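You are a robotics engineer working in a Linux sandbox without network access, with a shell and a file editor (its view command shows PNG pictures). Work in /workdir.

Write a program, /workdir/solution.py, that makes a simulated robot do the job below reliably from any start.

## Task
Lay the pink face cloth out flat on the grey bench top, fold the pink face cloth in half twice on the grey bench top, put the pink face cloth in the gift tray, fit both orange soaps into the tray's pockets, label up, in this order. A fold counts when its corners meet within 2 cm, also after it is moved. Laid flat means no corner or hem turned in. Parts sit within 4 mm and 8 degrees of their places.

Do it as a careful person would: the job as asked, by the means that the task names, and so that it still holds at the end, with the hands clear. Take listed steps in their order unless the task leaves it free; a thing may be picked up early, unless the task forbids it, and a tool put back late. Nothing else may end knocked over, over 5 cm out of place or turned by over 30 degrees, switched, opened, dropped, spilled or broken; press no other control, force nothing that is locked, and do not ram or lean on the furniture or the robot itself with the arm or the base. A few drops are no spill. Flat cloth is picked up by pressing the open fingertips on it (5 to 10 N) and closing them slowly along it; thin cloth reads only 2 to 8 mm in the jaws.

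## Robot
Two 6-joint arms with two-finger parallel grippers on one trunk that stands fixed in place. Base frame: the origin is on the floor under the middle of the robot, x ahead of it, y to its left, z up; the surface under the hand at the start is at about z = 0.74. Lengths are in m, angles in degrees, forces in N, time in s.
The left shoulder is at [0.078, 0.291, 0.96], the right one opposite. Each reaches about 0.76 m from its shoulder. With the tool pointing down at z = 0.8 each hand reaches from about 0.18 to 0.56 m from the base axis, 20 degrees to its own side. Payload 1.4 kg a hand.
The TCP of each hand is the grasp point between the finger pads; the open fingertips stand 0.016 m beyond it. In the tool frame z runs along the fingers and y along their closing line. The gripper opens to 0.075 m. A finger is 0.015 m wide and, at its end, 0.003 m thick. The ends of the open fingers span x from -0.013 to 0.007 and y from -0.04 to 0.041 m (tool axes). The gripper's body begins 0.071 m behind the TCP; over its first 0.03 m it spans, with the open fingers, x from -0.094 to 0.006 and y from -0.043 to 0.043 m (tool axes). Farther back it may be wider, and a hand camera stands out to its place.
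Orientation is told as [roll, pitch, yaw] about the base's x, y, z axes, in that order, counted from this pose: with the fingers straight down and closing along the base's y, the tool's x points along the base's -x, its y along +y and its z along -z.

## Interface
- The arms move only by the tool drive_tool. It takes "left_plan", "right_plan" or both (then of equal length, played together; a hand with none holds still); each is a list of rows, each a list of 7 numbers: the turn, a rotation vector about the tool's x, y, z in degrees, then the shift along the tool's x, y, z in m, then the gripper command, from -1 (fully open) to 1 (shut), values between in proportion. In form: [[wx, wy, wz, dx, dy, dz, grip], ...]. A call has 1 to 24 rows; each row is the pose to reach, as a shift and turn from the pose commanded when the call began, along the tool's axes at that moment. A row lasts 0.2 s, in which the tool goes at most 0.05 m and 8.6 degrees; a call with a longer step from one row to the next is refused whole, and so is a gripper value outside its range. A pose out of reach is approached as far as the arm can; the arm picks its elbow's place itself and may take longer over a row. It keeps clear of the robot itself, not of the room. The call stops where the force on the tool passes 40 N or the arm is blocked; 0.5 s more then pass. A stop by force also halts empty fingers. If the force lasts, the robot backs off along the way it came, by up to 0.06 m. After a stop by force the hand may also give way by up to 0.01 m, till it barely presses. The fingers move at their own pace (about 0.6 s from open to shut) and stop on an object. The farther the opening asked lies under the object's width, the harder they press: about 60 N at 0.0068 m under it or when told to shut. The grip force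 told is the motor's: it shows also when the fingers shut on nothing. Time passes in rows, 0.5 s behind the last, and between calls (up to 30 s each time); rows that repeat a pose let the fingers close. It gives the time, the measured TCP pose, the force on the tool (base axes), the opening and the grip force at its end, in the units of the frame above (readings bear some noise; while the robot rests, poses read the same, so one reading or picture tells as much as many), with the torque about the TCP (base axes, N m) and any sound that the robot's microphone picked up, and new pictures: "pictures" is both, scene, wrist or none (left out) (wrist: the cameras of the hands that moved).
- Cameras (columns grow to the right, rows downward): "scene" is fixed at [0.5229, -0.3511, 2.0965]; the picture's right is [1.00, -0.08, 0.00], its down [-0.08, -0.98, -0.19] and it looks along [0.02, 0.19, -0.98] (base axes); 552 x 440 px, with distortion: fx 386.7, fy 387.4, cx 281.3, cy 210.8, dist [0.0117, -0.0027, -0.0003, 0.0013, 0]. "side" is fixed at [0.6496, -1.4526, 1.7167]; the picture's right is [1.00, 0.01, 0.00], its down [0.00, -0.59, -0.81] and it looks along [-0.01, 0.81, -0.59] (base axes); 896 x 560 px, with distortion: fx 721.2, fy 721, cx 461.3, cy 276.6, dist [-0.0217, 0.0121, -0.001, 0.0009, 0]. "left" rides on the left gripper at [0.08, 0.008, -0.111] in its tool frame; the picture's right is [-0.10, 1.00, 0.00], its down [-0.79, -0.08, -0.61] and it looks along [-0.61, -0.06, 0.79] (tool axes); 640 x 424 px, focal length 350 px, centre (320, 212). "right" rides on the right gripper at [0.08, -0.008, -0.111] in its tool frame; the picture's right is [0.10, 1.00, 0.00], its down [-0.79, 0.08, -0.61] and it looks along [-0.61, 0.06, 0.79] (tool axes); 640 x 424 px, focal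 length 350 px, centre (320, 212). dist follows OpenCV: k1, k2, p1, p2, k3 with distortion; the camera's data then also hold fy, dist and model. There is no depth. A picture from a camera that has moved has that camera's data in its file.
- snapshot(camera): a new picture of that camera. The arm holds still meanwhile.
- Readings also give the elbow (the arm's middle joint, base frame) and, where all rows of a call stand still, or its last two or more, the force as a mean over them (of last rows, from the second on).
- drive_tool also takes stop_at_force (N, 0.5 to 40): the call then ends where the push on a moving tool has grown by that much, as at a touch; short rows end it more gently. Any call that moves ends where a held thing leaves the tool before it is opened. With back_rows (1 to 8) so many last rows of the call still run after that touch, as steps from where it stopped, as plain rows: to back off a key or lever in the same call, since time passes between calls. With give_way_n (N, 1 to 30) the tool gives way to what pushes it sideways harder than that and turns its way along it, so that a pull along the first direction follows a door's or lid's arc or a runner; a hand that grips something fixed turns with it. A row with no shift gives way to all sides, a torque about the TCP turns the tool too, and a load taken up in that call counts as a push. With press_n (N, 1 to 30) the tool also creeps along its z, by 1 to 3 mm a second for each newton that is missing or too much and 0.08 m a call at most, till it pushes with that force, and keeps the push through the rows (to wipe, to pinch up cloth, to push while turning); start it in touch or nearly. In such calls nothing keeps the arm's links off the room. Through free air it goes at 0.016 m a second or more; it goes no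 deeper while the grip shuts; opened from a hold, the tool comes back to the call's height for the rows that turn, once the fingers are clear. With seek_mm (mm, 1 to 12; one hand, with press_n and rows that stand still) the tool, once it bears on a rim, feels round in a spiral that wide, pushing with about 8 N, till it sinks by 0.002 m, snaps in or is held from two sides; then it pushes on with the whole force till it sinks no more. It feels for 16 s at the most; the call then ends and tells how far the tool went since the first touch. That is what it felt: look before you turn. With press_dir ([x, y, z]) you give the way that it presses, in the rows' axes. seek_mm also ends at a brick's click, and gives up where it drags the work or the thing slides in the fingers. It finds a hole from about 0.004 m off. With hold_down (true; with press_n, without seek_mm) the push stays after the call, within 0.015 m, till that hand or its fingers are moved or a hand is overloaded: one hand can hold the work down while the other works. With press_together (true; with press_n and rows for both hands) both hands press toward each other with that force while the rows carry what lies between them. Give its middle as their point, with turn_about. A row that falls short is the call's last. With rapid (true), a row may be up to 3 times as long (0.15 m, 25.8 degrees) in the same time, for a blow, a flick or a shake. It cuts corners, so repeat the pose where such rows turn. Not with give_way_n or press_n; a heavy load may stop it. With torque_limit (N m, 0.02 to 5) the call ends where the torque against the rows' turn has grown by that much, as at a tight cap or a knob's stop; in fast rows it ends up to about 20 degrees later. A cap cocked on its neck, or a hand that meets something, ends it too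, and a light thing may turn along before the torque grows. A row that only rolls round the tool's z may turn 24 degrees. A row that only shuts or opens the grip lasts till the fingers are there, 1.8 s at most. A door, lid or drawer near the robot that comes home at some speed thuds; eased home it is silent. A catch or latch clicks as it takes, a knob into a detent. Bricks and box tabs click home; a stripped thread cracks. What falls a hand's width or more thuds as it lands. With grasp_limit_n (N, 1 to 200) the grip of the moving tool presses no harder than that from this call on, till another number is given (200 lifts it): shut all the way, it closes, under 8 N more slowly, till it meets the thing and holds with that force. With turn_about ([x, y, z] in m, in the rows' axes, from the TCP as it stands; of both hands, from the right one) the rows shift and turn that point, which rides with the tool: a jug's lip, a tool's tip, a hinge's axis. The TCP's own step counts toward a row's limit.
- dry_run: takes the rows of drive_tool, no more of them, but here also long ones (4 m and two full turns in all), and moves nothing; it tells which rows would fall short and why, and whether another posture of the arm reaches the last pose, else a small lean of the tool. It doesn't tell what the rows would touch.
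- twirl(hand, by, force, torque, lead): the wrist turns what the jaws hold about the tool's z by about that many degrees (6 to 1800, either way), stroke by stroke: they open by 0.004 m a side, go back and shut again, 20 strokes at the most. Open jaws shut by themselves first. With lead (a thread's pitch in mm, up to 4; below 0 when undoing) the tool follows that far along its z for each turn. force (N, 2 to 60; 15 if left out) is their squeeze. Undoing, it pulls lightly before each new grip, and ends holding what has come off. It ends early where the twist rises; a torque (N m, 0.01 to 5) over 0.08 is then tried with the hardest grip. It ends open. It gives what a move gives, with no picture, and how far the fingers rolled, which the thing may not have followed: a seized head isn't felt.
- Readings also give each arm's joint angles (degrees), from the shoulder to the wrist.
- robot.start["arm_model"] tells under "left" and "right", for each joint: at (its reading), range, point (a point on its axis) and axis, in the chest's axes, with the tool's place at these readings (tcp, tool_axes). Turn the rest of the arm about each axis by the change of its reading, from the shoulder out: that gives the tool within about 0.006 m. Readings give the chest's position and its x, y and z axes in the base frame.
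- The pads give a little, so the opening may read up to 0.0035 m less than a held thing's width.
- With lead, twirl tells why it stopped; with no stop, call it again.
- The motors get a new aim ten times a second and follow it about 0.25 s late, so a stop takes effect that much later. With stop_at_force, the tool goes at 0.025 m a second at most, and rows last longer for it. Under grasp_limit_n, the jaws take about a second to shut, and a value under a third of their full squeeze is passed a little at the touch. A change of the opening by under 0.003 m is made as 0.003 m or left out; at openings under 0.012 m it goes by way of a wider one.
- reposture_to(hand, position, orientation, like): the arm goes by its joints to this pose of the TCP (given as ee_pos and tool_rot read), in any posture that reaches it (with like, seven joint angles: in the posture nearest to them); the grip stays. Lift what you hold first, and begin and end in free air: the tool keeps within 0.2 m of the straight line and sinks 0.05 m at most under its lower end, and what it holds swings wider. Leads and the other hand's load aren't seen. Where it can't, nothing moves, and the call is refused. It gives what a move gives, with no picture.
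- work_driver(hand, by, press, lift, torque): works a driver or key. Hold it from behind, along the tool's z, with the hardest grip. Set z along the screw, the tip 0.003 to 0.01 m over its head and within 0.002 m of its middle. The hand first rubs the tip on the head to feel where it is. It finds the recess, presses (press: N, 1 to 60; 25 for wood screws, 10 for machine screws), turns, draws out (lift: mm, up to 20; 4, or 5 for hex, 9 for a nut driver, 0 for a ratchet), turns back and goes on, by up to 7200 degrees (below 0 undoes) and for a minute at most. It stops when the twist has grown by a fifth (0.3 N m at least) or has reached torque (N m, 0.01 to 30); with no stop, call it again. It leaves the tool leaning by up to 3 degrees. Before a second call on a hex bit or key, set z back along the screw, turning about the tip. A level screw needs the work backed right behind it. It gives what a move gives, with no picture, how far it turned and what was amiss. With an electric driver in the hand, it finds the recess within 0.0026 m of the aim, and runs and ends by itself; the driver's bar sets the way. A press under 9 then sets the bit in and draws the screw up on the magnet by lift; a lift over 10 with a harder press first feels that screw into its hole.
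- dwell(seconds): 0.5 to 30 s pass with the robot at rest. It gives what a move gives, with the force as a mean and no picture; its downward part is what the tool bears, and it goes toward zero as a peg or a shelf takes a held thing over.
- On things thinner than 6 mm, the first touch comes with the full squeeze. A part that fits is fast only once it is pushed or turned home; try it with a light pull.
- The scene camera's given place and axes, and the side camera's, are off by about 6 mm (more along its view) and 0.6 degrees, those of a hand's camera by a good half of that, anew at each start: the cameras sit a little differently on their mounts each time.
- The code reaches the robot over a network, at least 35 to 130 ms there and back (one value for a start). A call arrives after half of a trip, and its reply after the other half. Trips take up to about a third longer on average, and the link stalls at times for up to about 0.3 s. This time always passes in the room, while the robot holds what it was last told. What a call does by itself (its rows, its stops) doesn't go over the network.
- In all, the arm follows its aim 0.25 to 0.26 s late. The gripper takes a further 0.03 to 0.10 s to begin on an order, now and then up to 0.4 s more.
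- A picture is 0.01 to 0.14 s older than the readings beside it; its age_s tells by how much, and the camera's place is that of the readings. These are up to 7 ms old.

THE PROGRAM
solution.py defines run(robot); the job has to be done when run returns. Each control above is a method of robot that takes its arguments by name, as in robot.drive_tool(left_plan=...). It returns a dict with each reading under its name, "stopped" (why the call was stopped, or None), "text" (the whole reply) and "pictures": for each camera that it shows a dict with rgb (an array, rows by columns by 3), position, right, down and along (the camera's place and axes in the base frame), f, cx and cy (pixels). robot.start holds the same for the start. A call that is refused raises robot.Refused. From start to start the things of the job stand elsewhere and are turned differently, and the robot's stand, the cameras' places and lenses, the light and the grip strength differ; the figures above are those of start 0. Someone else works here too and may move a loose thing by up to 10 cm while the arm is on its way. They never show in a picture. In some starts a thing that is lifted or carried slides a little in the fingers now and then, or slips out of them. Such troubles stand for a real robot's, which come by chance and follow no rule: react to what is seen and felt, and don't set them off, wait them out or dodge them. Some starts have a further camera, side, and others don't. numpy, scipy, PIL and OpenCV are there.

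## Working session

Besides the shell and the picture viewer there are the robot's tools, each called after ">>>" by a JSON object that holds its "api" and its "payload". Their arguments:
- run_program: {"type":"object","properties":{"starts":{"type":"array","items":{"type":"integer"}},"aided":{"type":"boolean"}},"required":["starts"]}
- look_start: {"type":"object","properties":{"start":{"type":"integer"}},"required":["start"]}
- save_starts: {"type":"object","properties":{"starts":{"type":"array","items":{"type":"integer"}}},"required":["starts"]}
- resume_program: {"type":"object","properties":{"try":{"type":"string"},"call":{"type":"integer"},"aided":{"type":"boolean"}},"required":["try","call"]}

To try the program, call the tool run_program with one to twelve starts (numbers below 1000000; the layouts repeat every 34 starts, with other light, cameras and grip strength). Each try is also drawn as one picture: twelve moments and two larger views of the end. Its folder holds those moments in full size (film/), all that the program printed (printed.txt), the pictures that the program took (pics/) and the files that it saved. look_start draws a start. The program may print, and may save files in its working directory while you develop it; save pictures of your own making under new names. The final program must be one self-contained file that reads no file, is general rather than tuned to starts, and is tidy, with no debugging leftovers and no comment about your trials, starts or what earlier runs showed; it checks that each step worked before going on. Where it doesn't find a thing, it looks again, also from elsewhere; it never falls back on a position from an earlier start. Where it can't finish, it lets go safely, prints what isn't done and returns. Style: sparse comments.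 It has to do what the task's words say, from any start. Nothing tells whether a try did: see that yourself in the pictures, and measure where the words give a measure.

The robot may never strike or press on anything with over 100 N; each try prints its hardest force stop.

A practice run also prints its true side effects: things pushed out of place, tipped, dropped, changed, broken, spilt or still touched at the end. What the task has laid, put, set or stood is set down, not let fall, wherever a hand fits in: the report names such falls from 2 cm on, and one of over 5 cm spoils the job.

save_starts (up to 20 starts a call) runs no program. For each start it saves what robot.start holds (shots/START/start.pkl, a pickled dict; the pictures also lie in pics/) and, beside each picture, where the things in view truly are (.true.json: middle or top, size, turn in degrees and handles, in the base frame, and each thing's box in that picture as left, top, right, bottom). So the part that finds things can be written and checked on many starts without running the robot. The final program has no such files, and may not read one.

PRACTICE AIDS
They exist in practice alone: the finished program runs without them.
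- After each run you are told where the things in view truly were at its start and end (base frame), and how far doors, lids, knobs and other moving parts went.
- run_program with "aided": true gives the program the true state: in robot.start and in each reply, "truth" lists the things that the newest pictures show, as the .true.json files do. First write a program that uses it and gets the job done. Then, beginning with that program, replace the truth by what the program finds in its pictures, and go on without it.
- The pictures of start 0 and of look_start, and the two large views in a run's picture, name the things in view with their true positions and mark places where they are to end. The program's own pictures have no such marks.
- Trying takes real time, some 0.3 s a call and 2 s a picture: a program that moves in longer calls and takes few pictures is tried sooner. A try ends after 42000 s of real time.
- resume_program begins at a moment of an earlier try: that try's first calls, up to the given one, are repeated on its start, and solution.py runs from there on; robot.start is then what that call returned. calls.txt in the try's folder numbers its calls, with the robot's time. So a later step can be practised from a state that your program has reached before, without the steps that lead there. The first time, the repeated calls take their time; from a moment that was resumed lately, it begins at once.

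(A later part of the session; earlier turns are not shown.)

```bash
cd /workdir; cat src/e_cloth.py
```

```text
# ---------------------------------------------------------------- the cloth

class Spot:
    """A pinch: the fingers close from round `start` to `at`; `mark` is the outline's point to steer by."""

    def __init__(self, at, mark, R, start=None):
        self.at, self.mark, self.R = at, mark, R
        self.start = at if start is None else start


def edge_spot(edge, inward, bite, width, R, mark):
    """One finger stays `bite` inside the edge while the other sweeps the edge up against it."""
    at = edge + bite * inward
    half = width / 2 * np.hypot(*R[:2, 1])
    return Spot(at, mark, R, at - max(half, bite + 0.012 - half) * inward)


def pair_of_grasps(places, options, room):
    """The cheapest orientations for both hands that keep them apart: (cost, orientations), or None."""
    left, right = (options[h][:50] for h in HANDS)
    for cost, *turns in sorted(((a[0] + b[0], a[1], b[1]) for a in left for b in right), key=lambda p: p[0]):
        if gap_between(*[(over(places[h], 0, R), R) for h, R in zip(HANDS, turns)]) > room:
            return cost, dict(zip(HANDS, turns))
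    return None


def swing_of(point, centre, to):
    """How far the cloth turns, like a trailer, when it is dragged by a point, and how much it may buckle."""
    angle = wrap(bearing(centre - point) - bearing(point - to))
    left = math.atan(math.tan(math.radians(angle / 2)) * math.exp(-norm(to - point) / 0.25))
    return 2 * math.degrees(left) - angle, max(abs(angle) - 65, 0)


class Cloth:
    def __init__(self, rig):
        self.rig = rig
        self.shift = {h: np.zeros(2) for h in HANDS}
        self.sighted = set()
        self.tried, self.doubled = [], []
        self.tray = None
        self.near = np.array([0.3, 0.135])
        self.ahead = np.array([1.0, 0.0])

    def place(self, x, y):
        """A point of the work area, counted from the middle of its near side."""
        return self.near + x * self.ahead + y * left_of(self.ahead)

    def look(self):
        """The cloth's outline, with the hands out of the way; also keeps the work area clear of the tray."""
        self.tray = self.rig.search(find_tray, 'the tray')
        outline = self.rig.search(find_cloth, 'the cloth')
        self.near[1] = max(0.135, points_of(self.tray, CUBE * TRAY)[:, 1].max() + 0.155)
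        dev_outline(outline)  #DEV
        return outline

    def sight(self, hand, points, mark, radius=0.035, search=0.04, z=0.003):
        """Update where this hand finds what an outline shows; returns the change, or None."""
        change = match_outline(self.rig.hand_view(hand), points + self.shift[hand], mark + self.shift[hand],
                               radius, search if hand in self.sighted else 0.06, z)
        log('  sight', hand, None if change is None else (change * 1000).round(), (self.shift[hand] * 1000).round(), DBG.pop('match', ''))  #DEV
        if change is not None:
            self.shift[hand] = self.shift[hand] + change
            self.sighted.add(hand)
            for other in set(HANDS) - self.sighted:
                self.shift[other] = 0.7 * self.shift[hand]
        return change

    def paths(self, ways, turns):
        """Poses that take the fingertips through stops (xy, height, opening), the wrists leaning apart."""
        paths = {h: [] for h in ways}
        for stops in zip(*ways.values()):
            axis = np.r_[left_of(unit(stops[0][0] - stops[-1][0])), 0]
            for tilt in np.radians(np.arange(0, 25, 2)):
                poses = [leaning(h, xy + self.shift[h], z, turn_of(SIGN[h] * tilt * axis) @ turns[h])
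                         for h, (xy, z, *_) in zip(ways, stops)]
                if len(poses) < 2 or gap_between(*poses) > 0.028:
                    break
            for hand, pose, stop in zip(ways, poses, stops):
                paths[hand].append((*pose, stop[2] if len(stop) > 2 else None))
        return paths

    def hover(self, outline, spots, width, height, plane):
        """Bring the open fingers over the spots as the hands' own cameras see them."""
        rig = self.rig

        def above(z):
            return self.paths({h: [(s.start, z + width / 2 * abs(s.R[2, 1]))] for h, s in spots.items()},
                              {h: s.R for h, s in spots.items()})

        high = {h: path[0][:2] for h, path in above(height + 0.055).items()}
        if not rig.travel(high, width, then=above(height + 0.022), hold=1, pictures='wrist'):
            return False
        for look in range(3):
            changes = [self.sight(h, outline.points, s.mark, z=plane) for h, s in spots.items()]
            if any(c is None for c in changes):
                return False
            if look and max(map(norm, changes)) < 0.008:
                break
            if not rig.move(above(height), step=0.012, hold=1, check=True):
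                return False
            rig.settle(list(spots), 0.003, 2)
            rig.stay(list(spots), pictures='wrist')
        return True

    def pinch(self, outline, spots, width, hover=0.018, depth=0.002, plane=0.003, push=6.0):
        """Pinch the cloth at the spots; False if it is not there or not caught."""
        rig = self.rig
        if not self.hover(outline, spots, width, hover, plane):
            return False

        def closing(hands, shares):
            return self.paths({h: [(s.at + f * (s.start - s.at),
                                    max(f * width / 2 * abs(s.R[2, 1]) + 0.001, depth) - 0.002 * (1 - f), f * width)
                                   for f in shares] for h, s in spots.items()},
                              {h: s.R for h, s in spots.items()}).items()

        def close(hands, shares, **options):
            return rig.move({h: path for h, path in closing(hands, shares) if h in hands}, **options)

        if not close(spots, [1], step=0.008):
            return False
        dev_show(rig, list(spots), 'touch')  #DEV
        if not close(spots, np.linspace(1, 0, math.ceil(width / 0.0048) + 1), push=push, hold=4):
            close(spots, [0], push=push, hold=2)
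        dev_show(rig, list(spots), 'pinch')  #DEV
        for _ in range(2):
            slack = [h for h in spots if rig.squeeze(h) < 20 and rig.width(h) > 0.001]
            if slack:
                close(slack, [0.4, 0], push=push, hold=3)
                dev_show(rig, slack, 'regrip')  #DEV
        return all(rig.width(h) > 0.001 for h in spots)

    def carry(self, ways, turns, step=0.02, **options):
        """Take the fingertips through their stops; False if the cloth is lost on the way."""
        done = self.rig.move(self.paths(ways, turns), step=step, check=True, **options)
        dev_show(self.rig, list(ways), 'carry')  #DEV
        return done and all(self.rig.width(h) > 0.0008 for h in ways)

    def let_go(self, hands, width=0.045):
        """Bring whatever is held down to the bench, open and lift off."""
        rig = self.rig
        paths = {}
        for hand in hands:
            p, R = rig.arms[hand].goal
            if tips(p, R)[2] > BENCH + 0.045 and 0.0008 < rig.width(hand) < 0.025:
                paths[hand] = [(*leaning(hand, tips(p, R)[:2], 0.04, R), None)]
        if paths:
            rig.move(paths)
        rig.grip(hands, width, hold=1)
        rig.rise(hands, 0.1)

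    # Spreading

    def staleness(self, xy):
        return sum(norm(xy - old) < 0.03 for old in self.tried[-10:] + 4 * self.doubled)

    def hems(self, outline):
        """Pairs of corners that may be the ends of one hem: (doubt, corner, next corner), the likeliest first."""
        corners, found = outline.corners, []
        for i, a in enumerate(corners):
            for b in (corners[(i + k) % len(corners)] for k in (1, 2, 3)[:len(corners) - 1]):
                length = norm(b.xy - a.xy)
                doubt = (abs(length - CLOTH) + outline.bulge(a, b)
                         + 0.002 * (max(a.angle - 100, 0) + max(b.angle - 100, 0)))
                if doubt < 0.065 and length < CLOTH + 0.02:
                    found.append((1000 * doubt + 5 * (self.staleness(a.xy) + self.staleness(b.xy)), a, b))
        return sorted(found, key=lambda f: f[0])

    def lay_stop(self, hand, x, z):
        return self.place(0.025 + x, SIGN[hand] * (CLOTH / 2 - 0.018)), z

    def hem_holds(self, a, b):
        """Ways for both hands to take a hem by its ends: (cost, spots, orientations at the end)."""
        inward = left_of(unit(b.xy - a.xy))
        for pair, by_edge in itertools.product(((a, b), (b, a)), (True, False)):
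            ends, side = dict(zip(HANDS, pair)), unit(pair[0].xy - pair[1].xy)
            square = wrap(bearing(left_of(self.ahead)) - bearing(side))
            if abs(square) > 110:
                continue
            if by_edge:
                places = {h: c.xy - SIGN[h] * 0.018 * side + 0.012 * inward for h, c in ends.items()}
                options = {h: grasps(h, places[h] + self.shift[h], along(inward, 7), 20) for h in HANDS}
            else:
                places = {h: c.xy + 0.02 * c.inward for h, c in ends.items()}
                options = {h: grasps(h, places[h] + self.shift[h], across(c.inward), 40) for h, c in ends.items()}
            for hand in HANDS:
                xy, z = self.lay_stop(hand, 0, 0)
                finals = [tool(yaw_of(R) + square, 12) for _, R in options[hand]]
                options[hand] = [o for o, R in zip(options[hand], finals)
                                 if abs(wrap(yaw_of(R) - bearing(xy - base_of(hand)[:2]))) < 106]
            found = pair_of_grasps(places, options, 0.025)
            if found:
                cost, turns = found
                spots = {h: edge_spot(places[h] - 0.012 * inward, inward, 0.028, 0.044, turns[h], c.xy) if by_edge
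                         else Spot(places[h], c.xy, turns[h]) for h, c in ends.items()}
                cost = 0.2 * cost + 0.1 * abs(square) + (0 if by_edge else VAR['corner'] + 20 * (pair[0] is b))
                yield cost, spots, {h: tool(yaw_of(turns[h]) + square, 12) for h in HANDS}

    def hang_and_lay(self, outline, spots, turns):
        """Lift a hem till the cloth hangs free, then draw it down flat toward the robot."""
        VAR['k'] += 1  #DEV
        log('LAY', 'corner' if spots['left'].at is spots['left'].start else 'edge', 'rapid' * (VAR['k'] % 2), *[s.mark.round(2) for s in spots.values()])  #DEV

        def ways(stops):
            return {h: [self.lay_stop(h, x, z) for x, z in stops] for h in HANDS}

        marks = [s.mark for s in spots.values()]
        self.tried += marks
        if self.pinch(outline, spots, 0.044):
            doubled = [s.mark for h, s in spots.items() if self.rig.width(h) > 0.0051]
            if doubled and len(self.doubled) < 3:
                log('NOTE doubled')  #DEV
                self.doubled += doubled
                return self.let_go(HANDS)
            self.doubled = []
            up = ways([(0.15, 0.2), (0.26, 0.31), (0.34, 0.295)])
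            if (self.carry({h: [(s.at, 0.05)] for h, s in spots.items()}, {h: s.R for h, s in spots.items()})
                    and self.carry(up, turns, 0.03, hold=3)):
                dev_side(self.rig)  #DEV
                if VAR['k'] % 2:
                    self.carry(ways([(0.34, 0.275), (0.34, 0.275), (0.25, 0.24), (0.16, 0.165), (0.095, 0.09), (0.06, 0.055),
                                     (0.035, 0.032), (0.015, 0.017), (0, 0.008)]), turns, 0.12, rapid=True)
                else:
                    self.carry(ways([(0.34, 0.26), (0.22, 0.21), (0.13, 0.11), (0.045, 0.035), (0, 0.008)]), turns, 0.03)
        self.let_go(HANDS)

    def drags_to_bring(self, outline, a, b):
        """Drags by either end of a hem, costed by how well it then lies for both hands."""
        drags = []
        for corner, other, sign in ((a, b, 1), (b, a, -1)):
            for x in np.arange(0.0, 0.26, 0.03):
                for y in np.arange(-0.13, 0.2, 0.03):
                    to = self.place(x, y)
                    swing, buckle = swing_of(corner.xy, outline.centre, to)
                    if buckle < 20 and norm(to - corner.xy) > 0.05:
                        end = to + rz(math.radians(swing))[:2, :2] @ (other.xy - corner.xy)
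                        cost = (norm(to - self.place(0.04, 0.13 * sign)) ** 2
                                + norm(end - self.place(0.04, -0.13 * sign)) ** 2
                                + 20 * min((end - self.near) @ self.ahead + 0.03, 0) ** 2)
                        drags.append((cost + 0.01 * self.staleness(corner.xy) + 0.001 * buckle, corner, to))
        return drags

    def drags_to_open(self, outline):
        """Long outward drags, by the corners that look most like the cloth's own."""
        drags = []
        for corner in outline.corners:
            for x, y, cost in ((0.01, 0.12, 0), (0.01, 0, 5), (0.02, -0.12, 10), (0.24, 0.17, 30), (0.2, -0.1, 40)):
                to = self.place(x, y)
                way = to - corner.xy
                if norm(way) > 0.08:
                    cost += (2 * max(corner.angle - 100, 0) + 15 * self.staleness(corner.xy)
                             + 20 * unit(way) @ corner.inward + 250 * (corner.xy - outline.centre) @ self.ahead
                             + 200 * max(0.23 - norm(way), 0) + 1.5 * swing_of(corner.xy, outline.centre, to)[1])
                    drags.append((cost, corner, to))
        return drags

    def within_reach(self, drags):
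        """For each corner its cheapest drag that a hand can make: (hand, spot, where to)."""
        options, done = {}, set()
        for _, corner, to in sorted(drags, key=lambda d: d[0]):
            at = corner.xy + 0.02 * corner.inward
            if corner not in options:
                options[corner] = [(*o, h) for h in HANDS
                                   for o in grasps(h, at + self.shift[h], across(corner.inward), 60)[:1]]
            usable = [o for o in options[corner] if norm(to - base_of(o[2])[:2]) < 0.62]
            if usable and corner not in done:
                done.add(corner)
                _, R, hand = min(usable, key=lambda o: o[0])
                yield hand, Spot(at, corner.xy, R), to

    def drag(self, outline, hand, spot, to):
        self.tried.append(spot.mark)
        self.doubled = []
        log('PULL', hand, spot.mark, to)  #DEV
        if self.pinch(outline, {hand: spot}, 0.044, hover=0.028):
            way, azimuth = to - spot.mark, bearing(to - base_of(hand)[:2])
            yaw = wrap(yaw_of(spot.R) - azimuth) + swing_of(spot.mark, outline.centre, to)[0]
            if self.carry({hand: [(spot.at + 0.15 * way, 0.04)]}, {hand: spot.R}, 0.03):
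                self.carry({hand: [(spot.at + 0.9 * way, 0.025), (spot.at + way, 0.007)]},
                           {hand: tool(azimuth + np.clip(yaw, -95, 95))}, 0.03)
        self.let_go([hand])

    def moves(self, outline):
        """The moves that may spread the cloth further, the best first."""
        hems = self.hems(outline) if outline.area > 0.56 * CLOTH ** 2 else []
        holds = [(doubt + cost, *hold) for doubt, *hem in hems[:4] for cost, *hold in self.hem_holds(*hem)]
        log('  holds', [round(h[0]) for h in holds], [round(h[0]) for h in hems])  #DEV
        for cost, *hold in sorted(holds, key=lambda h: h[0])[:3]:
            if cost < hems[0][0] + 55:
                yield self.hang_and_lay, *hold
        for drags in [self.drags_to_bring(outline, *hem[1:]) for hem in hems[:1]] + [self.drags_to_open(outline)]:
            for drag in self.within_reach(drags):
                yield self.drag, *drag

    def spread(self):
        """Work on the cloth till it lies flat where both hands can fold it."""
        before, stuck = None, 0
        for _ in range(VAR['attempts']):
            outline = self.look()
            if outline.is_flat() and self.near_corners(outline):
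                return outline
            stuck = stuck + 1 if before and outline.is_like(before) else 0
            before = outline
            moves = list(itertools.islice(self.moves(outline), stuck // 2 + 1))
            if not moves:
                raise Failed('no corner of the cloth is within reach')
            move, *details = moves[stuck // 2 % len(moves)]
            move(outline, *details)
        raise Failed('the cloth does not lie flat')

    # Folding

    def frame_of(self, outline):
        """The outline's corners, near left, near right, far right, far left, and its axes."""
        quad = outline.quad()
        quad = np.roll(quad, -int(np.argmin((quad + np.roll(quad, -1, 0)) @ self.ahead)), 0)
        return quad, unit(quad[2] + quad[3] - quad[0] - quad[1]), unit(quad[0] + quad[3] - quad[1] - quad[2])

    def near_corners(self, outline):
        """The pinches for the first fold, if the flat cloth lies well for it."""
        quad, u, v = self.frame_of(outline)
        if norm((quad[0] + quad[1]) / 2 - self.near) > 0.07 or u @ self.ahead < 0.95:
            return None
        edges = {h: c - SIGN[h] * 0.016 * v for h, c in zip(HANDS, quad)}
        wanted = dict(zip(HANDS, ([way] for way in along(u, 7))))
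        places = {h: edges[h] + 0.012 * u + self.shift[h] for h in HANDS}
        found = pair_of_grasps(places, {h: grasps(h, places[h], wanted[h], 15) for h in HANDS}, 0.02)
        return found and {h: edge_spot(edges[h], u, 0.027, 0.042, found[1][h], c) for h, c in zip(HANDS, quad)}

    def first_fold(self, outline):
        """Lift the near hem till the rest has slid closer, then lay it on the far hem."""
        log('FOLD1')  #DEV
        quad, u, v = self.frame_of(outline)
        spots = self.near_corners(outline)
        if self.pinch(outline, spots, 0.042):
            turns = {h: tool(yaw_of(s.R)) for h, s in spots.items()}
            slide, shifts = VAR['slide'], dict(self.shift)
            marks = {h: c - slide * u for h, c in zip(HANDS, quad[:1:-1])}
            offset, skew, past = VAR['o'], VAR['skew'], VAR['past']
            ends = {h: c + (past - SIGN[h] * skew - 0.027) * u + (offset - SIGN[h] * 0.016) * v for h, c in marks.items()}

            def ways(stops):
                return {h: [(ends[h] - back * u, z) for back, z in stops] for h in HANDS}

            top = VAR['top']
            up = {h: [(s.at + 0.003 * u, 0.03), (s.at + VAR['topx'] * u, top)] + ways([(0.06, 0.085), (0.04, 0.055)])[h]
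                  for h, s in spots.items()}
            held = self.carry(up, turns, hold=1, pictures='wrist')
            for search, stops in ((0.05, [(0.022, 0.03)]), (0.015, [(0.006, 0.019), (0, 0.011)])):
                if held:
                    for hand in HANDS:
                        self.sight(hand, outline.points - slide * u, marks[hand], 0.022, search)
                    held = self.carry(ways(stops), turns, 0.012, hold=1, pictures='wrist')
            if held:
                self.rig.settle(HANDS, 0.002, 2)
                dev_show(self.rig, HANDS, 'placed')  #DEV
            self.shift = shifts
        self.let_go(HANDS, 0.05)

    def second_fold(self, outline):
        """Lay the strip's right end on its left one."""
        log('FOLD2')  #DEV
        quad, u, v = self.frame_of(outline)
        bite, width, inset = VAR['d2'], 0.05, VAR['s2']
        left, right = unit(quad[0] - quad[3]), unit(quad[1] - quad[2])
        edge = quad[2] + inset * right
        options = grasps('left', edge + self.shift['left'], along(v, VAR['lean2'])[:1])
        if not options:
            raise Failed('the end of the folded cloth is out of reach')
        spot = edge_spot(edge, v, bite, width, options[0][1], quad[2] + 0.5 * inset * right)
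        end = quad[3] + inset * left + (VAR['past2'] - bite) * v + VAR['u2'] * u
        turns = {'left': tool(bearing(u))}

        def way(stops):
            return {'left': [(spot.at + f * (end - spot.at), z) for f, z in stops]}

        if (self.pinch(outline, {'left': spot}, width, depth=0.004, plane=0.007)
                and self.carry(way([(0.03, 0.022), (0.34, 0.08), (0.5, 0.087), (0.62, 0.08), (0.84, 0.05)]),
                               turns, hold=1, pictures='wrist')):
            self.sight('left', outline.points, quad[3] + 0.3 * inset * left, 0.022, 0.03, 0.007)
            if self.carry(way([(0.97, 0.027), (1, 0.019)]), turns, 0.012, hold=1):
                self.rig.settle(['left'], 0.002, 2)
                self.rig.stay(['left'], pictures='wrist')  #DEV
                dev_show(self.rig, 'left', 'placed')  #DEV
        self.let_go(['left'], 0.05)

    def stow(self, outline):
        """Take the packet by its spine and draw it down into the tray."""
        log('STOW')  #DEV
        rig, hand = self.rig, 'right'
        quad, u, v = self.frame_of(outline)
        bite, width, lean = VAR['d3'], 0.062, VAR['lean3']
        edge = (quad[1] + quad[2]) / 2
        options = grasps(hand, edge + 0.02 * v + self.shift[hand], along(v, lean)[:1], 5)
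        if not options:
            raise Failed('the folded cloth is out of reach')
        spot = edge_spot(edge, v, bite, width, options[0][1], edge + 0.03 * u)
        overhang = (quad.mean(0) - spot.at) @ v + 0.003
        azimuth = bearing(self.tray[0] - base_of(hand)) + 35

        def down(tray, stops):
            trail = heading(azimuth + wrap(bearing(tray[1][:, 0]) - azimuth, 90))
            end = points_of(tray, BED)[:2] - overhang * trail
            return ({hand: [(end + x * trail, *rest) for x, *rest in stops]}, {hand: tool(bearing(trail) - 90, 0, lean)})

        if (self.pinch(outline, {hand: spot}, width, hover=0.02, depth=0.006, plane=0.013)
                and self.carry({hand: [(spot.at + 0.01 * v, 0.05), (spot.at + 0.04 * v, 0.11), (spot.at + 0.02 * v, 0.155)]},
                               {hand: spot.R}, pictures='wrist')
                and self.carry(*down(self.tray, [(0.08, 0.155)]), 0.025, hold=1, pictures='wrist')):
            dev_side(rig)  #DEV
            view = rig.hand_view(hand)
            view.hide_pink()
            shift = np.r_[self.shift[hand], 0]
            seen = sight_tray(view, (self.tray[0] + shift, self.tray[1]))
            log('  tray', None if seen is None else (seen[0] - self.tray[0] - shift) * 1000, DBG); DBG.clear()  #DEV
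            tray = self.tray if seen is None else (seen[0] - shift, seen[1])
            if self.carry(*down(tray, VAR['down']), 0.014, hold=1, pictures='wrist'):
                dev_side(rig)  #DEV
                self.carry(*down(tray, [(0, 0.02, 0.028), (0, 0.02, 0.028), (-0.022, 0.022), (-0.035, 0.045), (-0.05, 0.09)]),
                           0.012, pictures='wrist')
        self.let_go([hand], 0.05)
```

```bash
cd /workdir; cat src/a_base.py src/b_vision.py
```

```text
"""Spread a face cloth, fold it twice, lay it in the gift tray and seat two soaps."""
import itertools
import math
import re

import cv2
import numpy as np
from scipy.optimize import least_squares
from scipy.spatial.transform import Rotation as Rot

BENCH = 0.74
TIP = 0.016
SPAN = 0.075
CLOTH = 0.265
SIGN = {'left': 1.0, 'right': -1.0}
HANDS = tuple(SIGN)
UP = np.array([0.0, 0.0, 1.0])
DOWN = np.diag([-1.0, 1.0, -1.0])


class Failed(Exception):
    """A step that did not work."""


# ---------------------------------------------------------------- geometry

def norm(v):
    return float(np.linalg.norm(v))


def unit(v):
    return np.asarray(v, float) / max(norm(v), 1e-9)


def bearing(v):
    return math.degrees(math.atan2(v[1], v[0]))


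def heading(a):
    return np.array([math.cos(math.radians(a)), math.sin(math.radians(a))])


def left_of(v):
    return np.array([-v[1], v[0]])


def wrap(a, period=360):
    return (a + period / 2) % period - period / 2


def rx(a):
    c, s = math.cos(a), math.sin(a)
    return np.array([[1, 0, 0], [0, c, -s], [0, s, c]])


def ry(a):
    c, s = math.cos(a), math.sin(a)
    return np.array([[c, 0, s], [0, 1, 0], [-s, 0, c]])


def rz(a):
    c, s = math.cos(a), math.sin(a)
    return np.array([[c, -s, 0], [s, c, 0], [0, 0, 1]])


def turn_of(vector):
    return cv2.Rodrigues(np.asarray(vector, float))[0]


def turn_between(a, b):
    return Rot.from_matrix(a.T @ b).as_rotvec()


def tool(yaw, pitch=0.0, roll=0.0):
    """Fingers down and closing across `yaw`; pitch points them along it, roll to its left."""
    return rz(math.radians(yaw)) @ ry(-math.radians(pitch)) @ rx(math.radians(roll)) @ DOWN


def over(xy, height, R):
    """TCP position that has the fingertips `height` above the bench at xy."""
    return np.array([xy[0], xy[1], BENCH + height]) - TIP * R[:, 2]


def tips(p, R):
    return p + TIP * R[:, 2]


# ---------------------------------------------------------------- arm model

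UPPER, FORE, WRIST, BEND = 0.264, 0.2522, 0.0737, math.radians(13.76)
HAND = np.array([0.044, 0.0, 0.1666])
LIMITS = np.radians([[-144, 169], [-84, 114], [38, 171], [-82, 82], [7, 173], [-112, 112]])
STIFFNESS = np.array([80.0, 80.0, 80.0, 10.0, 10.0, 10.0])
FRICTION = np.radians([0.3, 1.2, 0.9, 0.65, 0.4, 0.55])
# Spheres round the gripper, the wrist and the camera: tool x, y, z and radius.
BULK = np.array([[0, 0.03, 0, 0.012], [0, -0.03, 0, 0.012], [-0.02, 0.04, -0.09, 0.022],
                 [-0.02, -0.04, -0.09, 0.022], [-0.06, 0, -0.095, 0.045],
                 [-0.044, 0, -0.1666, 0.069], [0.09, 0, -0.111, 0.02]])
PLATFORM = np.array([0.175, 0.41, 0.865])


def base_of(hand):
    return np.array([0.06, 0.3 * SIGN[hand], 0.96])


def forward(hand, q):
    """TCP position, orientation and position Jacobian at joint angles q."""
    s = SIGN[hand]
    A = rz(-s * q[0])

    def link(a):
        return A[:, 0] * math.sin(a) + UP * math.cos(a)

    shoulder = base_of(hand) + 0.02 * A[:, 0]
    elbow = shoulder + UPPER * link(q[1])
    knuckle = elbow + FORE * link(q[1] + q[2] - BEND)
    pitch = q[1] + q[2] + q[3]
    wrist = knuckle + WRIST * link(pitch)
    B = A @ ry(pitch - math.pi)
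    C = B @ rx(s * (q[4] - math.pi / 2))
    R = C @ rz(s * q[5]) @ DOWN
    p = wrist + R @ HAND
    axes = np.array([-s * UP, A[:, 1], A[:, 1], A[:, 1], s * B[:, 0], s * C[:, 2]])
    points = np.array([base_of(hand), shoulder, elbow, knuckle, wrist, wrist])
    return p, R, np.cross(axes, p - points).T


def inverse(hand, p, R):
    s = SIGN[hand]
    w = p - R @ HAND - base_of(hand)
    azimuth = math.atan2(w[1], w[0])
    M = rz(-azimuth) @ R @ DOWN
    pitch = math.atan2(M[0, 2], M[2, 2]) + math.pi
    x = math.hypot(w[0], w[1]) - 0.02 - WRIST * math.sin(pitch)
    z = w[2] - WRIST * math.cos(pitch)
    k = (x * x + z * z - UPPER ** 2 - FORE ** 2) / (2 * UPPER * FORE)
    if abs(k) > 1:
        return None
    bend = math.acos(k)
    lift = math.atan2(x, z) - math.atan2(FORE * math.sin(bend), UPPER + FORE * k)
    side = math.asin(-max(-1.0, min(1.0, M[1, 2])))
    return np.array([-s * azimuth, lift, bend + BEND, pitch - lift - bend - BEND,
                     s * side + math.pi / 2, s * math.atan2(M[1, 0], M[1, 1])])


def reaches(hand, p, R):
    q = inverse(hand, p, R)
    if q is None or (q < LIMITS[:, 0]).any() or (q > LIMITS[:, 1]).any():
        return False
    centres = p + BULK[:, :3] @ R.T
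    beyond = np.maximum(np.c_[centres[:, 0], abs(centres[:, 1]), centres[:, 2]] - PLATFORM, 0)
    post = np.linalg.norm(centres[:, :2] - base_of(hand)[:2], axis=1) - 0.06
    return bool((np.minimum(np.linalg.norm(beyond, axis=1), post) > BULK[:, 3]).all())


def gap_between(a, b):
    """Free room between two grippers at poses a and b."""
    ca, cb = a[0] + BULK[:, :3] @ a[1].T, b[0] + BULK[:, :3] @ b[1].T
    return float((np.linalg.norm(ca[:, None] - cb, axis=2) - BULK[:, 3, None] - BULK[:, 3]).min())


def leaning(hand, xy, height, R):
    """The pose nearest to R with the fingertips at a place, leaning as far as the reach needs."""
    out = unit(np.asarray(xy) - base_of(hand)[:2])
    axis = np.array([out[1], -out[0], 0])
    for twist in (0, 10, -10, 20, -20, 35, -35):
        for tilt in [*range(0, 76, 2), *range(-2, -30, -2)]:
            Q = turn_of(axis * math.radians(tilt)) @ rz(math.radians(twist)) @ R
            if reaches(hand, over(xy, height, Q), Q):
                return over(xy, height, Q), Q
    raise Failed(f'the {hand} hand cannot reach [{xy[0]:.2f}, {xy[1]:.2f}]')


def grasps(hand, xy, wanted, slack=0):
    """Ways to set the fingertips down at xy, near one of the (yaw, roll) wanted: (cost, orientation)."""
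    found = []
    margin = 0.012 * unit(np.asarray(xy) - base_of(hand)[:2])
    for rank, (yaw, roll) in enumerate(wanted):
        for off in range(-slack, slack + 1, 10 if slack > 20 else 5):
            for pitch in range(-32, 37, 4):
                R = tool(yaw + off, pitch, roll)
                if all(reaches(hand, over(xy + k * margin, z, R), R) for k, z in ((-0.5, -0.02), (1, 0), (1, 0.04))):
                    found.append((abs(off) + 0.7 * abs(pitch) + 12 * rank, R))
    return sorted(found, key=lambda f: f[0])


def across(direction):
    """Both ways of closing the fingers across a direction."""
    return [(bearing(direction), 0), (bearing(direction) + 180, 0)]


def along(inward, lean):
    """Both ways of closing the fingers along a direction, pointing into it by `lean`."""
    return [(bearing(inward) - 90, lean), (bearing(inward) + 90, -lean)]


def yaw_of(R):
    return bearing(R[:, 1]) - 90

# ---------------------------------------------------------------- pictures

# Corners of a finger in the tool frame, y counted outward from its pad.
FINGER = np.array([[0.008, 0, 0.016], [0.008, 0.003, 0.016], [-0.013, 0, 0.016], [-0.013, 0.003, 0.016],
                   [0.007, 0.025, -0.05], [0.007, -0.001, -0.05], [-0.05, -0.001, -0.05],
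                   [-0.04, 0.028, -0.05], [0.007, 0.025, -0.075]])
HOUSING = np.array([[x, y, z] for x in (0.006, -0.09) for y in (-0.046, 0.046) for z in (-0.056, -0.1)])


class View:
    """A picture with its camera, and its colours as measured against the grey bench."""

    def __init__(self, picture):
        self.rgb = np.asarray(picture['rgb'], np.float32)
        self.at = np.array(picture['position'], float)
        u, _, vt = np.linalg.svd([picture['right'], picture['down'], picture['along']])
        self.axes = u @ vt
        self.K = np.array([[picture['f'], 0, picture['cx']],
                           [0, picture.get('fy') or picture['f'], picture['cy']], [0, 0, 1.0]])
        self.dist = np.array(np.zeros(5) if picture.get('dist') is None else picture['dist'], float)
        self.seen = np.ones(self.rgb.shape[:2], np.uint8)
        self.grey = None

    def pixels(self, points):
        c = (np.asarray(points, float) - self.at) @ self.axes.T
        depth = np.maximum(c[..., 2], 1e-3)
        x, y = c[..., 0] / depth, c[..., 1] / depth
        k1, k2, p1, p2, k3 = self.dist
        r2 = np.minimum(x * x + y * y, 2.0)
        g = 1 + r2 * (k1 + r2 * (k2 + r2 * k3))
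        x, y = x * g + 2 * p1 * x * y + p2 * (r2 + 2 * x * x), y * g + p1 * (r2 + 2 * y * y) + 2 * p2 * x * y
        return np.stack([self.K[0, 0] * x + self.K[0, 2], self.K[1, 1] * y + self.K[1, 2]], -1)

    def hide(self, points):
        hull = cv2.convexHull(self.pixels(points).astype(np.int32))
        cv2.fillConvexPoly(self.seen, hull, 0)
        cv2.polylines(self.seen, [hull], True, 0, 4)

    def hide_gripper(self, p, R, width):
        for part in [HOUSING] + [(FINGER + [0, width / 2, 0]) * [1, s, 1] for s in (1, -1)]:
            self.hide(p + part @ R.T)

    def hide_pink(self):
        r, g, b = cv2.split(cv2.blur(self.rgb, (5, 5)) / self.grey)
        pink = (r > 1.1 * g) & (g - b < 0.03 * g + 0.4 * (r - g))
        pink = cv2.morphologyEx(pink.astype(np.uint8), cv2.MORPH_OPEN, np.ones((7, 7), np.uint8))
        self.seen[cv2.dilate(pink, np.ones((9, 9), np.uint8)) > 0] = 0

    def mount_error(self, p, R, width):
        """How far the camera sits from its given place, in tool axes, going by the fingertips."""
        ends = p + np.array([[0.007, s * (width / 2 + 0.0016), TIP] for s in (1, -1)]) @ R.T
        grey = cv2.GaussianBlur(self.rgb.mean(2), (0, 0), 0.8)
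        found = []
        for u, v in self.pixels(ends).astype(int):
            window = grey[v - 30:v + 40, u - 32:u + 33]
            dark, bright = np.percentile(window, (4, 60))
            labels = cv2.connectedComponents((window < (dark + bright) / 2).astype(np.uint8))[1]
            rows, columns = np.nonzero(labels == np.bincount(labels[-1], minlength=2)[1:].argmax() + 1)
            if bright < 1.6 * dark or not len(rows) or rows.min() < 3:
                return None
            end = columns[rows < rows.min() + 3]
            if np.ptp(end) > 14:
                return None
            found.append([u - 32 + end.mean(), v - 30 + rows.min() - 0.5])
        fit = least_squares(lambda d: (self.pixels(ends - R @ d) - found).ravel(), np.zeros(3), x_scale=0.001)
        return fit.x if abs(fit.fun).max() < 4 and norm(fit.x) < 0.015 else None

    def balance(self, region=None):
        """Take the commonest nearly colourless tone as the bench's grey."""
        rgb = cv2.blur(self.rgb, (5, 5))
        use = (self.seen > 0) if region is None else region
        px = rgb[use & (rgb.max(2) < 250) & (rgb.min(2) > 45)][::3]
        ab = np.log(px[:, [0, 2]] / px[:, 1:2])
        plain = (ab[:, 0] < 0.12) & (abs(ab[:, 1] + 0.03) < 0.18) & (ab[:, 0] > -0.22)
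        self.grey = np.median(px[plain], 0) if plain.sum() > 200 else np.full(3, 160.0)


class Patch:
    """A view redrawn from straight above on a level plane; columns run along x, rows along y."""

    def __init__(self, view, low, high, res, z=BENCH + 0.003):
        self.low, self.res = np.array(low, float), res
        xs, ys = np.meshgrid(np.arange(low[0], high[0], res), np.arange(low[1], high[1], res))
        uv = view.pixels(np.stack([xs, ys, np.full_like(xs, z)], -1)).astype(np.float32)
        rgb = cv2.remap(view.rgb, uv, None, cv2.INTER_LINEAR, borderMode=cv2.BORDER_REPLICATE)
        self.seen = cv2.remap(view.seen, uv, None, cv2.INTER_NEAREST) > 0
        self.xy = np.stack([xs, ys], -1)
        rgb = cv2.GaussianBlur(rgb, (0, 0), 0.8)
        self.glare = rgb[..., 0] > 249
        rgb = rgb * (view.grey[1] / view.grey)
        self.light = rgb[..., 1] / view.grey[1]
        self.red = (rgb[..., 0] - rgb[..., 1]) / (rgb[..., 1] + 12)
        self.yellow = (rgb[..., 1] - rgb[..., 2]) / (rgb[..., 1] + 12)
        self.rgb = rgb  #DEV

    def place(self, px):
        return self.low + np.asarray(px, float) * self.res

    def pink(self):
        level = np.where(self.yellow < 0.03 + 0.4 * self.red, self.red, 0).astype(np.float32)
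        size = int(0.03 / self.res) | 1
        smooth = cv2.blur(level, (size // 5 | 1, size // 5 | 1))
        peak = cv2.dilate(smooth, np.ones((size, size), np.uint8))
        # The cloth is the first thing to be overexposed, and then loses its colour.
        mask = (level > np.clip(0.5 * peak, 0.06, 0.17)) | (self.glare & (self.yellow < 0.09))
        mask &= self.seen & (self.light > 0.2)
        return cv2.morphologyEx(mask.astype(np.uint8), cv2.MORPH_OPEN, np.ones((3, 3), np.uint8))

    def wood(self):
        return ramp(self.yellow, 0.08, 0.18) * ramp(self.red, -0.08, -0.02) * self.seen

    def mean_over(self, level, yaw, *boxes):
        """At each place, the mean level in boxes (x, y, half length, half width) turned by yaw."""
        half = int(max(math.hypot(abs(x) + a, abs(y) + b) for x, y, a, b in boxes) / self.res) + 2
        xy = np.stack(np.meshgrid(*[np.arange(-half, half + 1) * self.res] * 2), -1)
        u, v = xy @ heading(yaw), xy @ heading(yaw + 90)
        kernel = sum(np.clip(0.5 + np.minimum(a - abs(u - x), b - abs(v - y)) / self.res, 0, 1)
                     for x, y, a, b in boxes)
        return cv2.filter2D(level.astype(np.float32), -1, kernel / kernel.sum(), borderType=cv2.BORDER_CONSTANT)


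def ramp(level, start, end):
    return np.clip((level - start) / (end - start), 0, 1)


def fit_line(points):
    middle = points.mean(0)
    return middle, np.linalg.svd(points - middle, full_matrices=False)[2][0]


def crossing(a, b):
    return a[0] + a[1] * np.linalg.solve(np.c_[a[1], -b[1]], b[0] - a[0])[0]


class Corner:
    def __init__(self, index, xy, inward, angle):
        self.index, self.xy, self.inward, self.angle = index, xy, inward, angle


class Outline:
    """The cloth's silhouette: points 2 mm apart, anticlockwise, and its corners."""

    STEP = 0.002

    def __init__(self, points):
        if cv2.contourArea(points.astype(np.float32), True) < 0:
            points = points[::-1]
        points = sum(np.roll(points, k, 0) for k in range(-2, 3)) / 5
        ring = np.vstack([points, points[:1]])
        run = np.r_[0, np.cumsum(np.linalg.norm(np.diff(ring, axis=0), axis=1))]
        at = np.arange(0, run[-1], self.STEP)
        self.points = np.c_[np.interp(at, run, ring[:, 0]), np.interp(at, run, ring[:, 1])]
        m = cv2.moments((self.points * 1000).astype(np.float32))
        self.area = m['m00'] / 1e6
        self.centre = np.array([m['m10'], m['m01']]) / m['m00'] / 1000
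        self.corners = self.find_corners()

    def stretch(self, a, b):
        return self.points[np.arange(a, b + 1) % len(self.points)]

    def find_corners(self):
        pts = self.points
        ahead = np.roll(pts, -14, 0) - np.roll(pts, -3, 0)
        behind = np.roll(pts, 3, 0) - np.roll(pts, 14, 0)
        bend = wrap(np.degrees(np.arctan2(ahead[:, 1], ahead[:, 0]) - np.arctan2(behind[:, 1], behind[:, 0])))
        bend = sum(np.roll(bend, k) for k in range(-3, 4)) / 7
        peak = np.max([np.roll(bend, k) for k in range(-12, 13)], 0)
        corners = []
        for i in np.flatnonzero((bend >= peak) & (bend > 38)):
            inward = unit(unit(ahead[i]) - unit(behind[i]))
            near = self.stretch(i - 6, i + 6)
            k = int(np.argmin(near @ inward))
            corners.append(Corner(i + k - 6, near[k], inward, 180 - bend[i]))
        return corners

    def between(self, a, b):
        return self.stretch(a.index, a.index + (b.index - a.index) % len(self.points))

    def bulge(self, a, b):
        """How far the outline strays from the straight line from corner a on to corner b."""
        return float(abs((self.between(a, b) - a.xy) @ left_of(unit(b.xy - a.xy))).max())

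    def quad(self):
        """The four crossings of the sides of the enclosing rectangle, each side fitted by itself."""
        box = cv2.boxPoints(cv2.minAreaRect((self.points * 1000).astype(np.float32))) / 1000
        if cv2.contourArea(box.astype(np.float32), True) < 0:
            box = box[::-1]
        ends = [int(np.argmin(np.linalg.norm(self.points - c, axis=1))) for c in box]
        lines = []
        for a, b in zip(ends, ends[1:] + ends[:1]):
            side = self.stretch(a, a + (b - a) % len(self.points))
            lines.append(fit_line(side[len(side) // 10:len(side) - len(side) // 10]))
        return np.array([crossing(lines[i - 1], lines[i]) for i in range(4)])

    def is_like(self, other):
        return np.linalg.norm(self.points[::5, None] - other.points, axis=2).min(1).mean() < 0.005

    def is_flat(self):
        if self.area < 0.955 * CLOTH ** 2:
            return False
        quad = self.quad()
        sides = np.linalg.norm(quad - np.roll(quad, 1, 0), axis=1)
        cut = max(np.linalg.norm(self.points - c, axis=1).min() for c in quad)
        return sides.min() > 0.955 * CLOTH and cut < 0.011


def find_cloth(view):
    patch = Patch(view, (0.05, -0.85), (1.0, 0.95), 0.0015)
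    mask = cv2.morphologyEx(patch.pink(), cv2.MORPH_CLOSE, np.ones((3, 3), np.uint8))
    contours = cv2.findContours(mask, cv2.RETR_EXTERNAL, cv2.CHAIN_APPROX_NONE)[0]
    best, most = None, 0.03
    for contour in contours:
        if 0.006 < cv2.contourArea(contour) * patch.res ** 2 < 1.4 * CLOTH ** 2:
            inside = cv2.drawContours(np.zeros_like(mask), [contour], 0, 1, -1) > 0
            pinkness = np.percentile(patch.red[inside] - patch.yellow[inside], 80)
            if pinkness > most:
                best, most = contour, pinkness
    return None if best is None else Outline(patch.place(best[:, 0]))


def match_outline(view, points, xy, radius, search, z):
    """Where a hand camera sees the stretch of the outline round xy: the shift, or None."""
    res, half = 0.001, 1.5 * radius + search
    patch = Patch(view, xy - half, xy + half, res, BENCH + z)
    sample = np.where(patch.seen, 2.0 * patch.pink() - 1, 0)
    pad = int(search / res)
    drawn = np.zeros(np.add(sample.shape, 2 * pad), np.uint8)
    cv2.fillPoly(drawn, [np.round(((points - patch.low) / res + pad) * 8).astype(np.int32)], 1, shift=3)
    drawn = 2 * drawn.astype(np.float32) - 1
    shifts = (pad - np.stack(np.meshgrid(np.arange(2 * pad + 1), np.arange(2 * pad + 1)), -1)) * res
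    shift = np.zeros(2)
    for spread in (max(radius, 0.8 * search), radius, radius):
        weight = np.exp(-((patch.xy - xy - shift) ** 2).sum(-1) / (2 * spread ** 2)) * patch.seen
        if (weight * (sample > 0)).sum() < 0.03 * weight.sum():
            return None
        score = cv2.matchTemplate(drawn, (sample * weight / weight.sum()).astype(np.float32), cv2.TM_CCORR)
        best = np.unravel_index(np.argmax(score - 0.015 * (shifts ** 2).sum(-1) / search ** 2), score.shape)
        shift = shifts[best]
    DBG['match'] = round(float(score[best]), 2)  #DEV
    return shift if score[best] > 0.7 and abs(shift).max() < search else None
```

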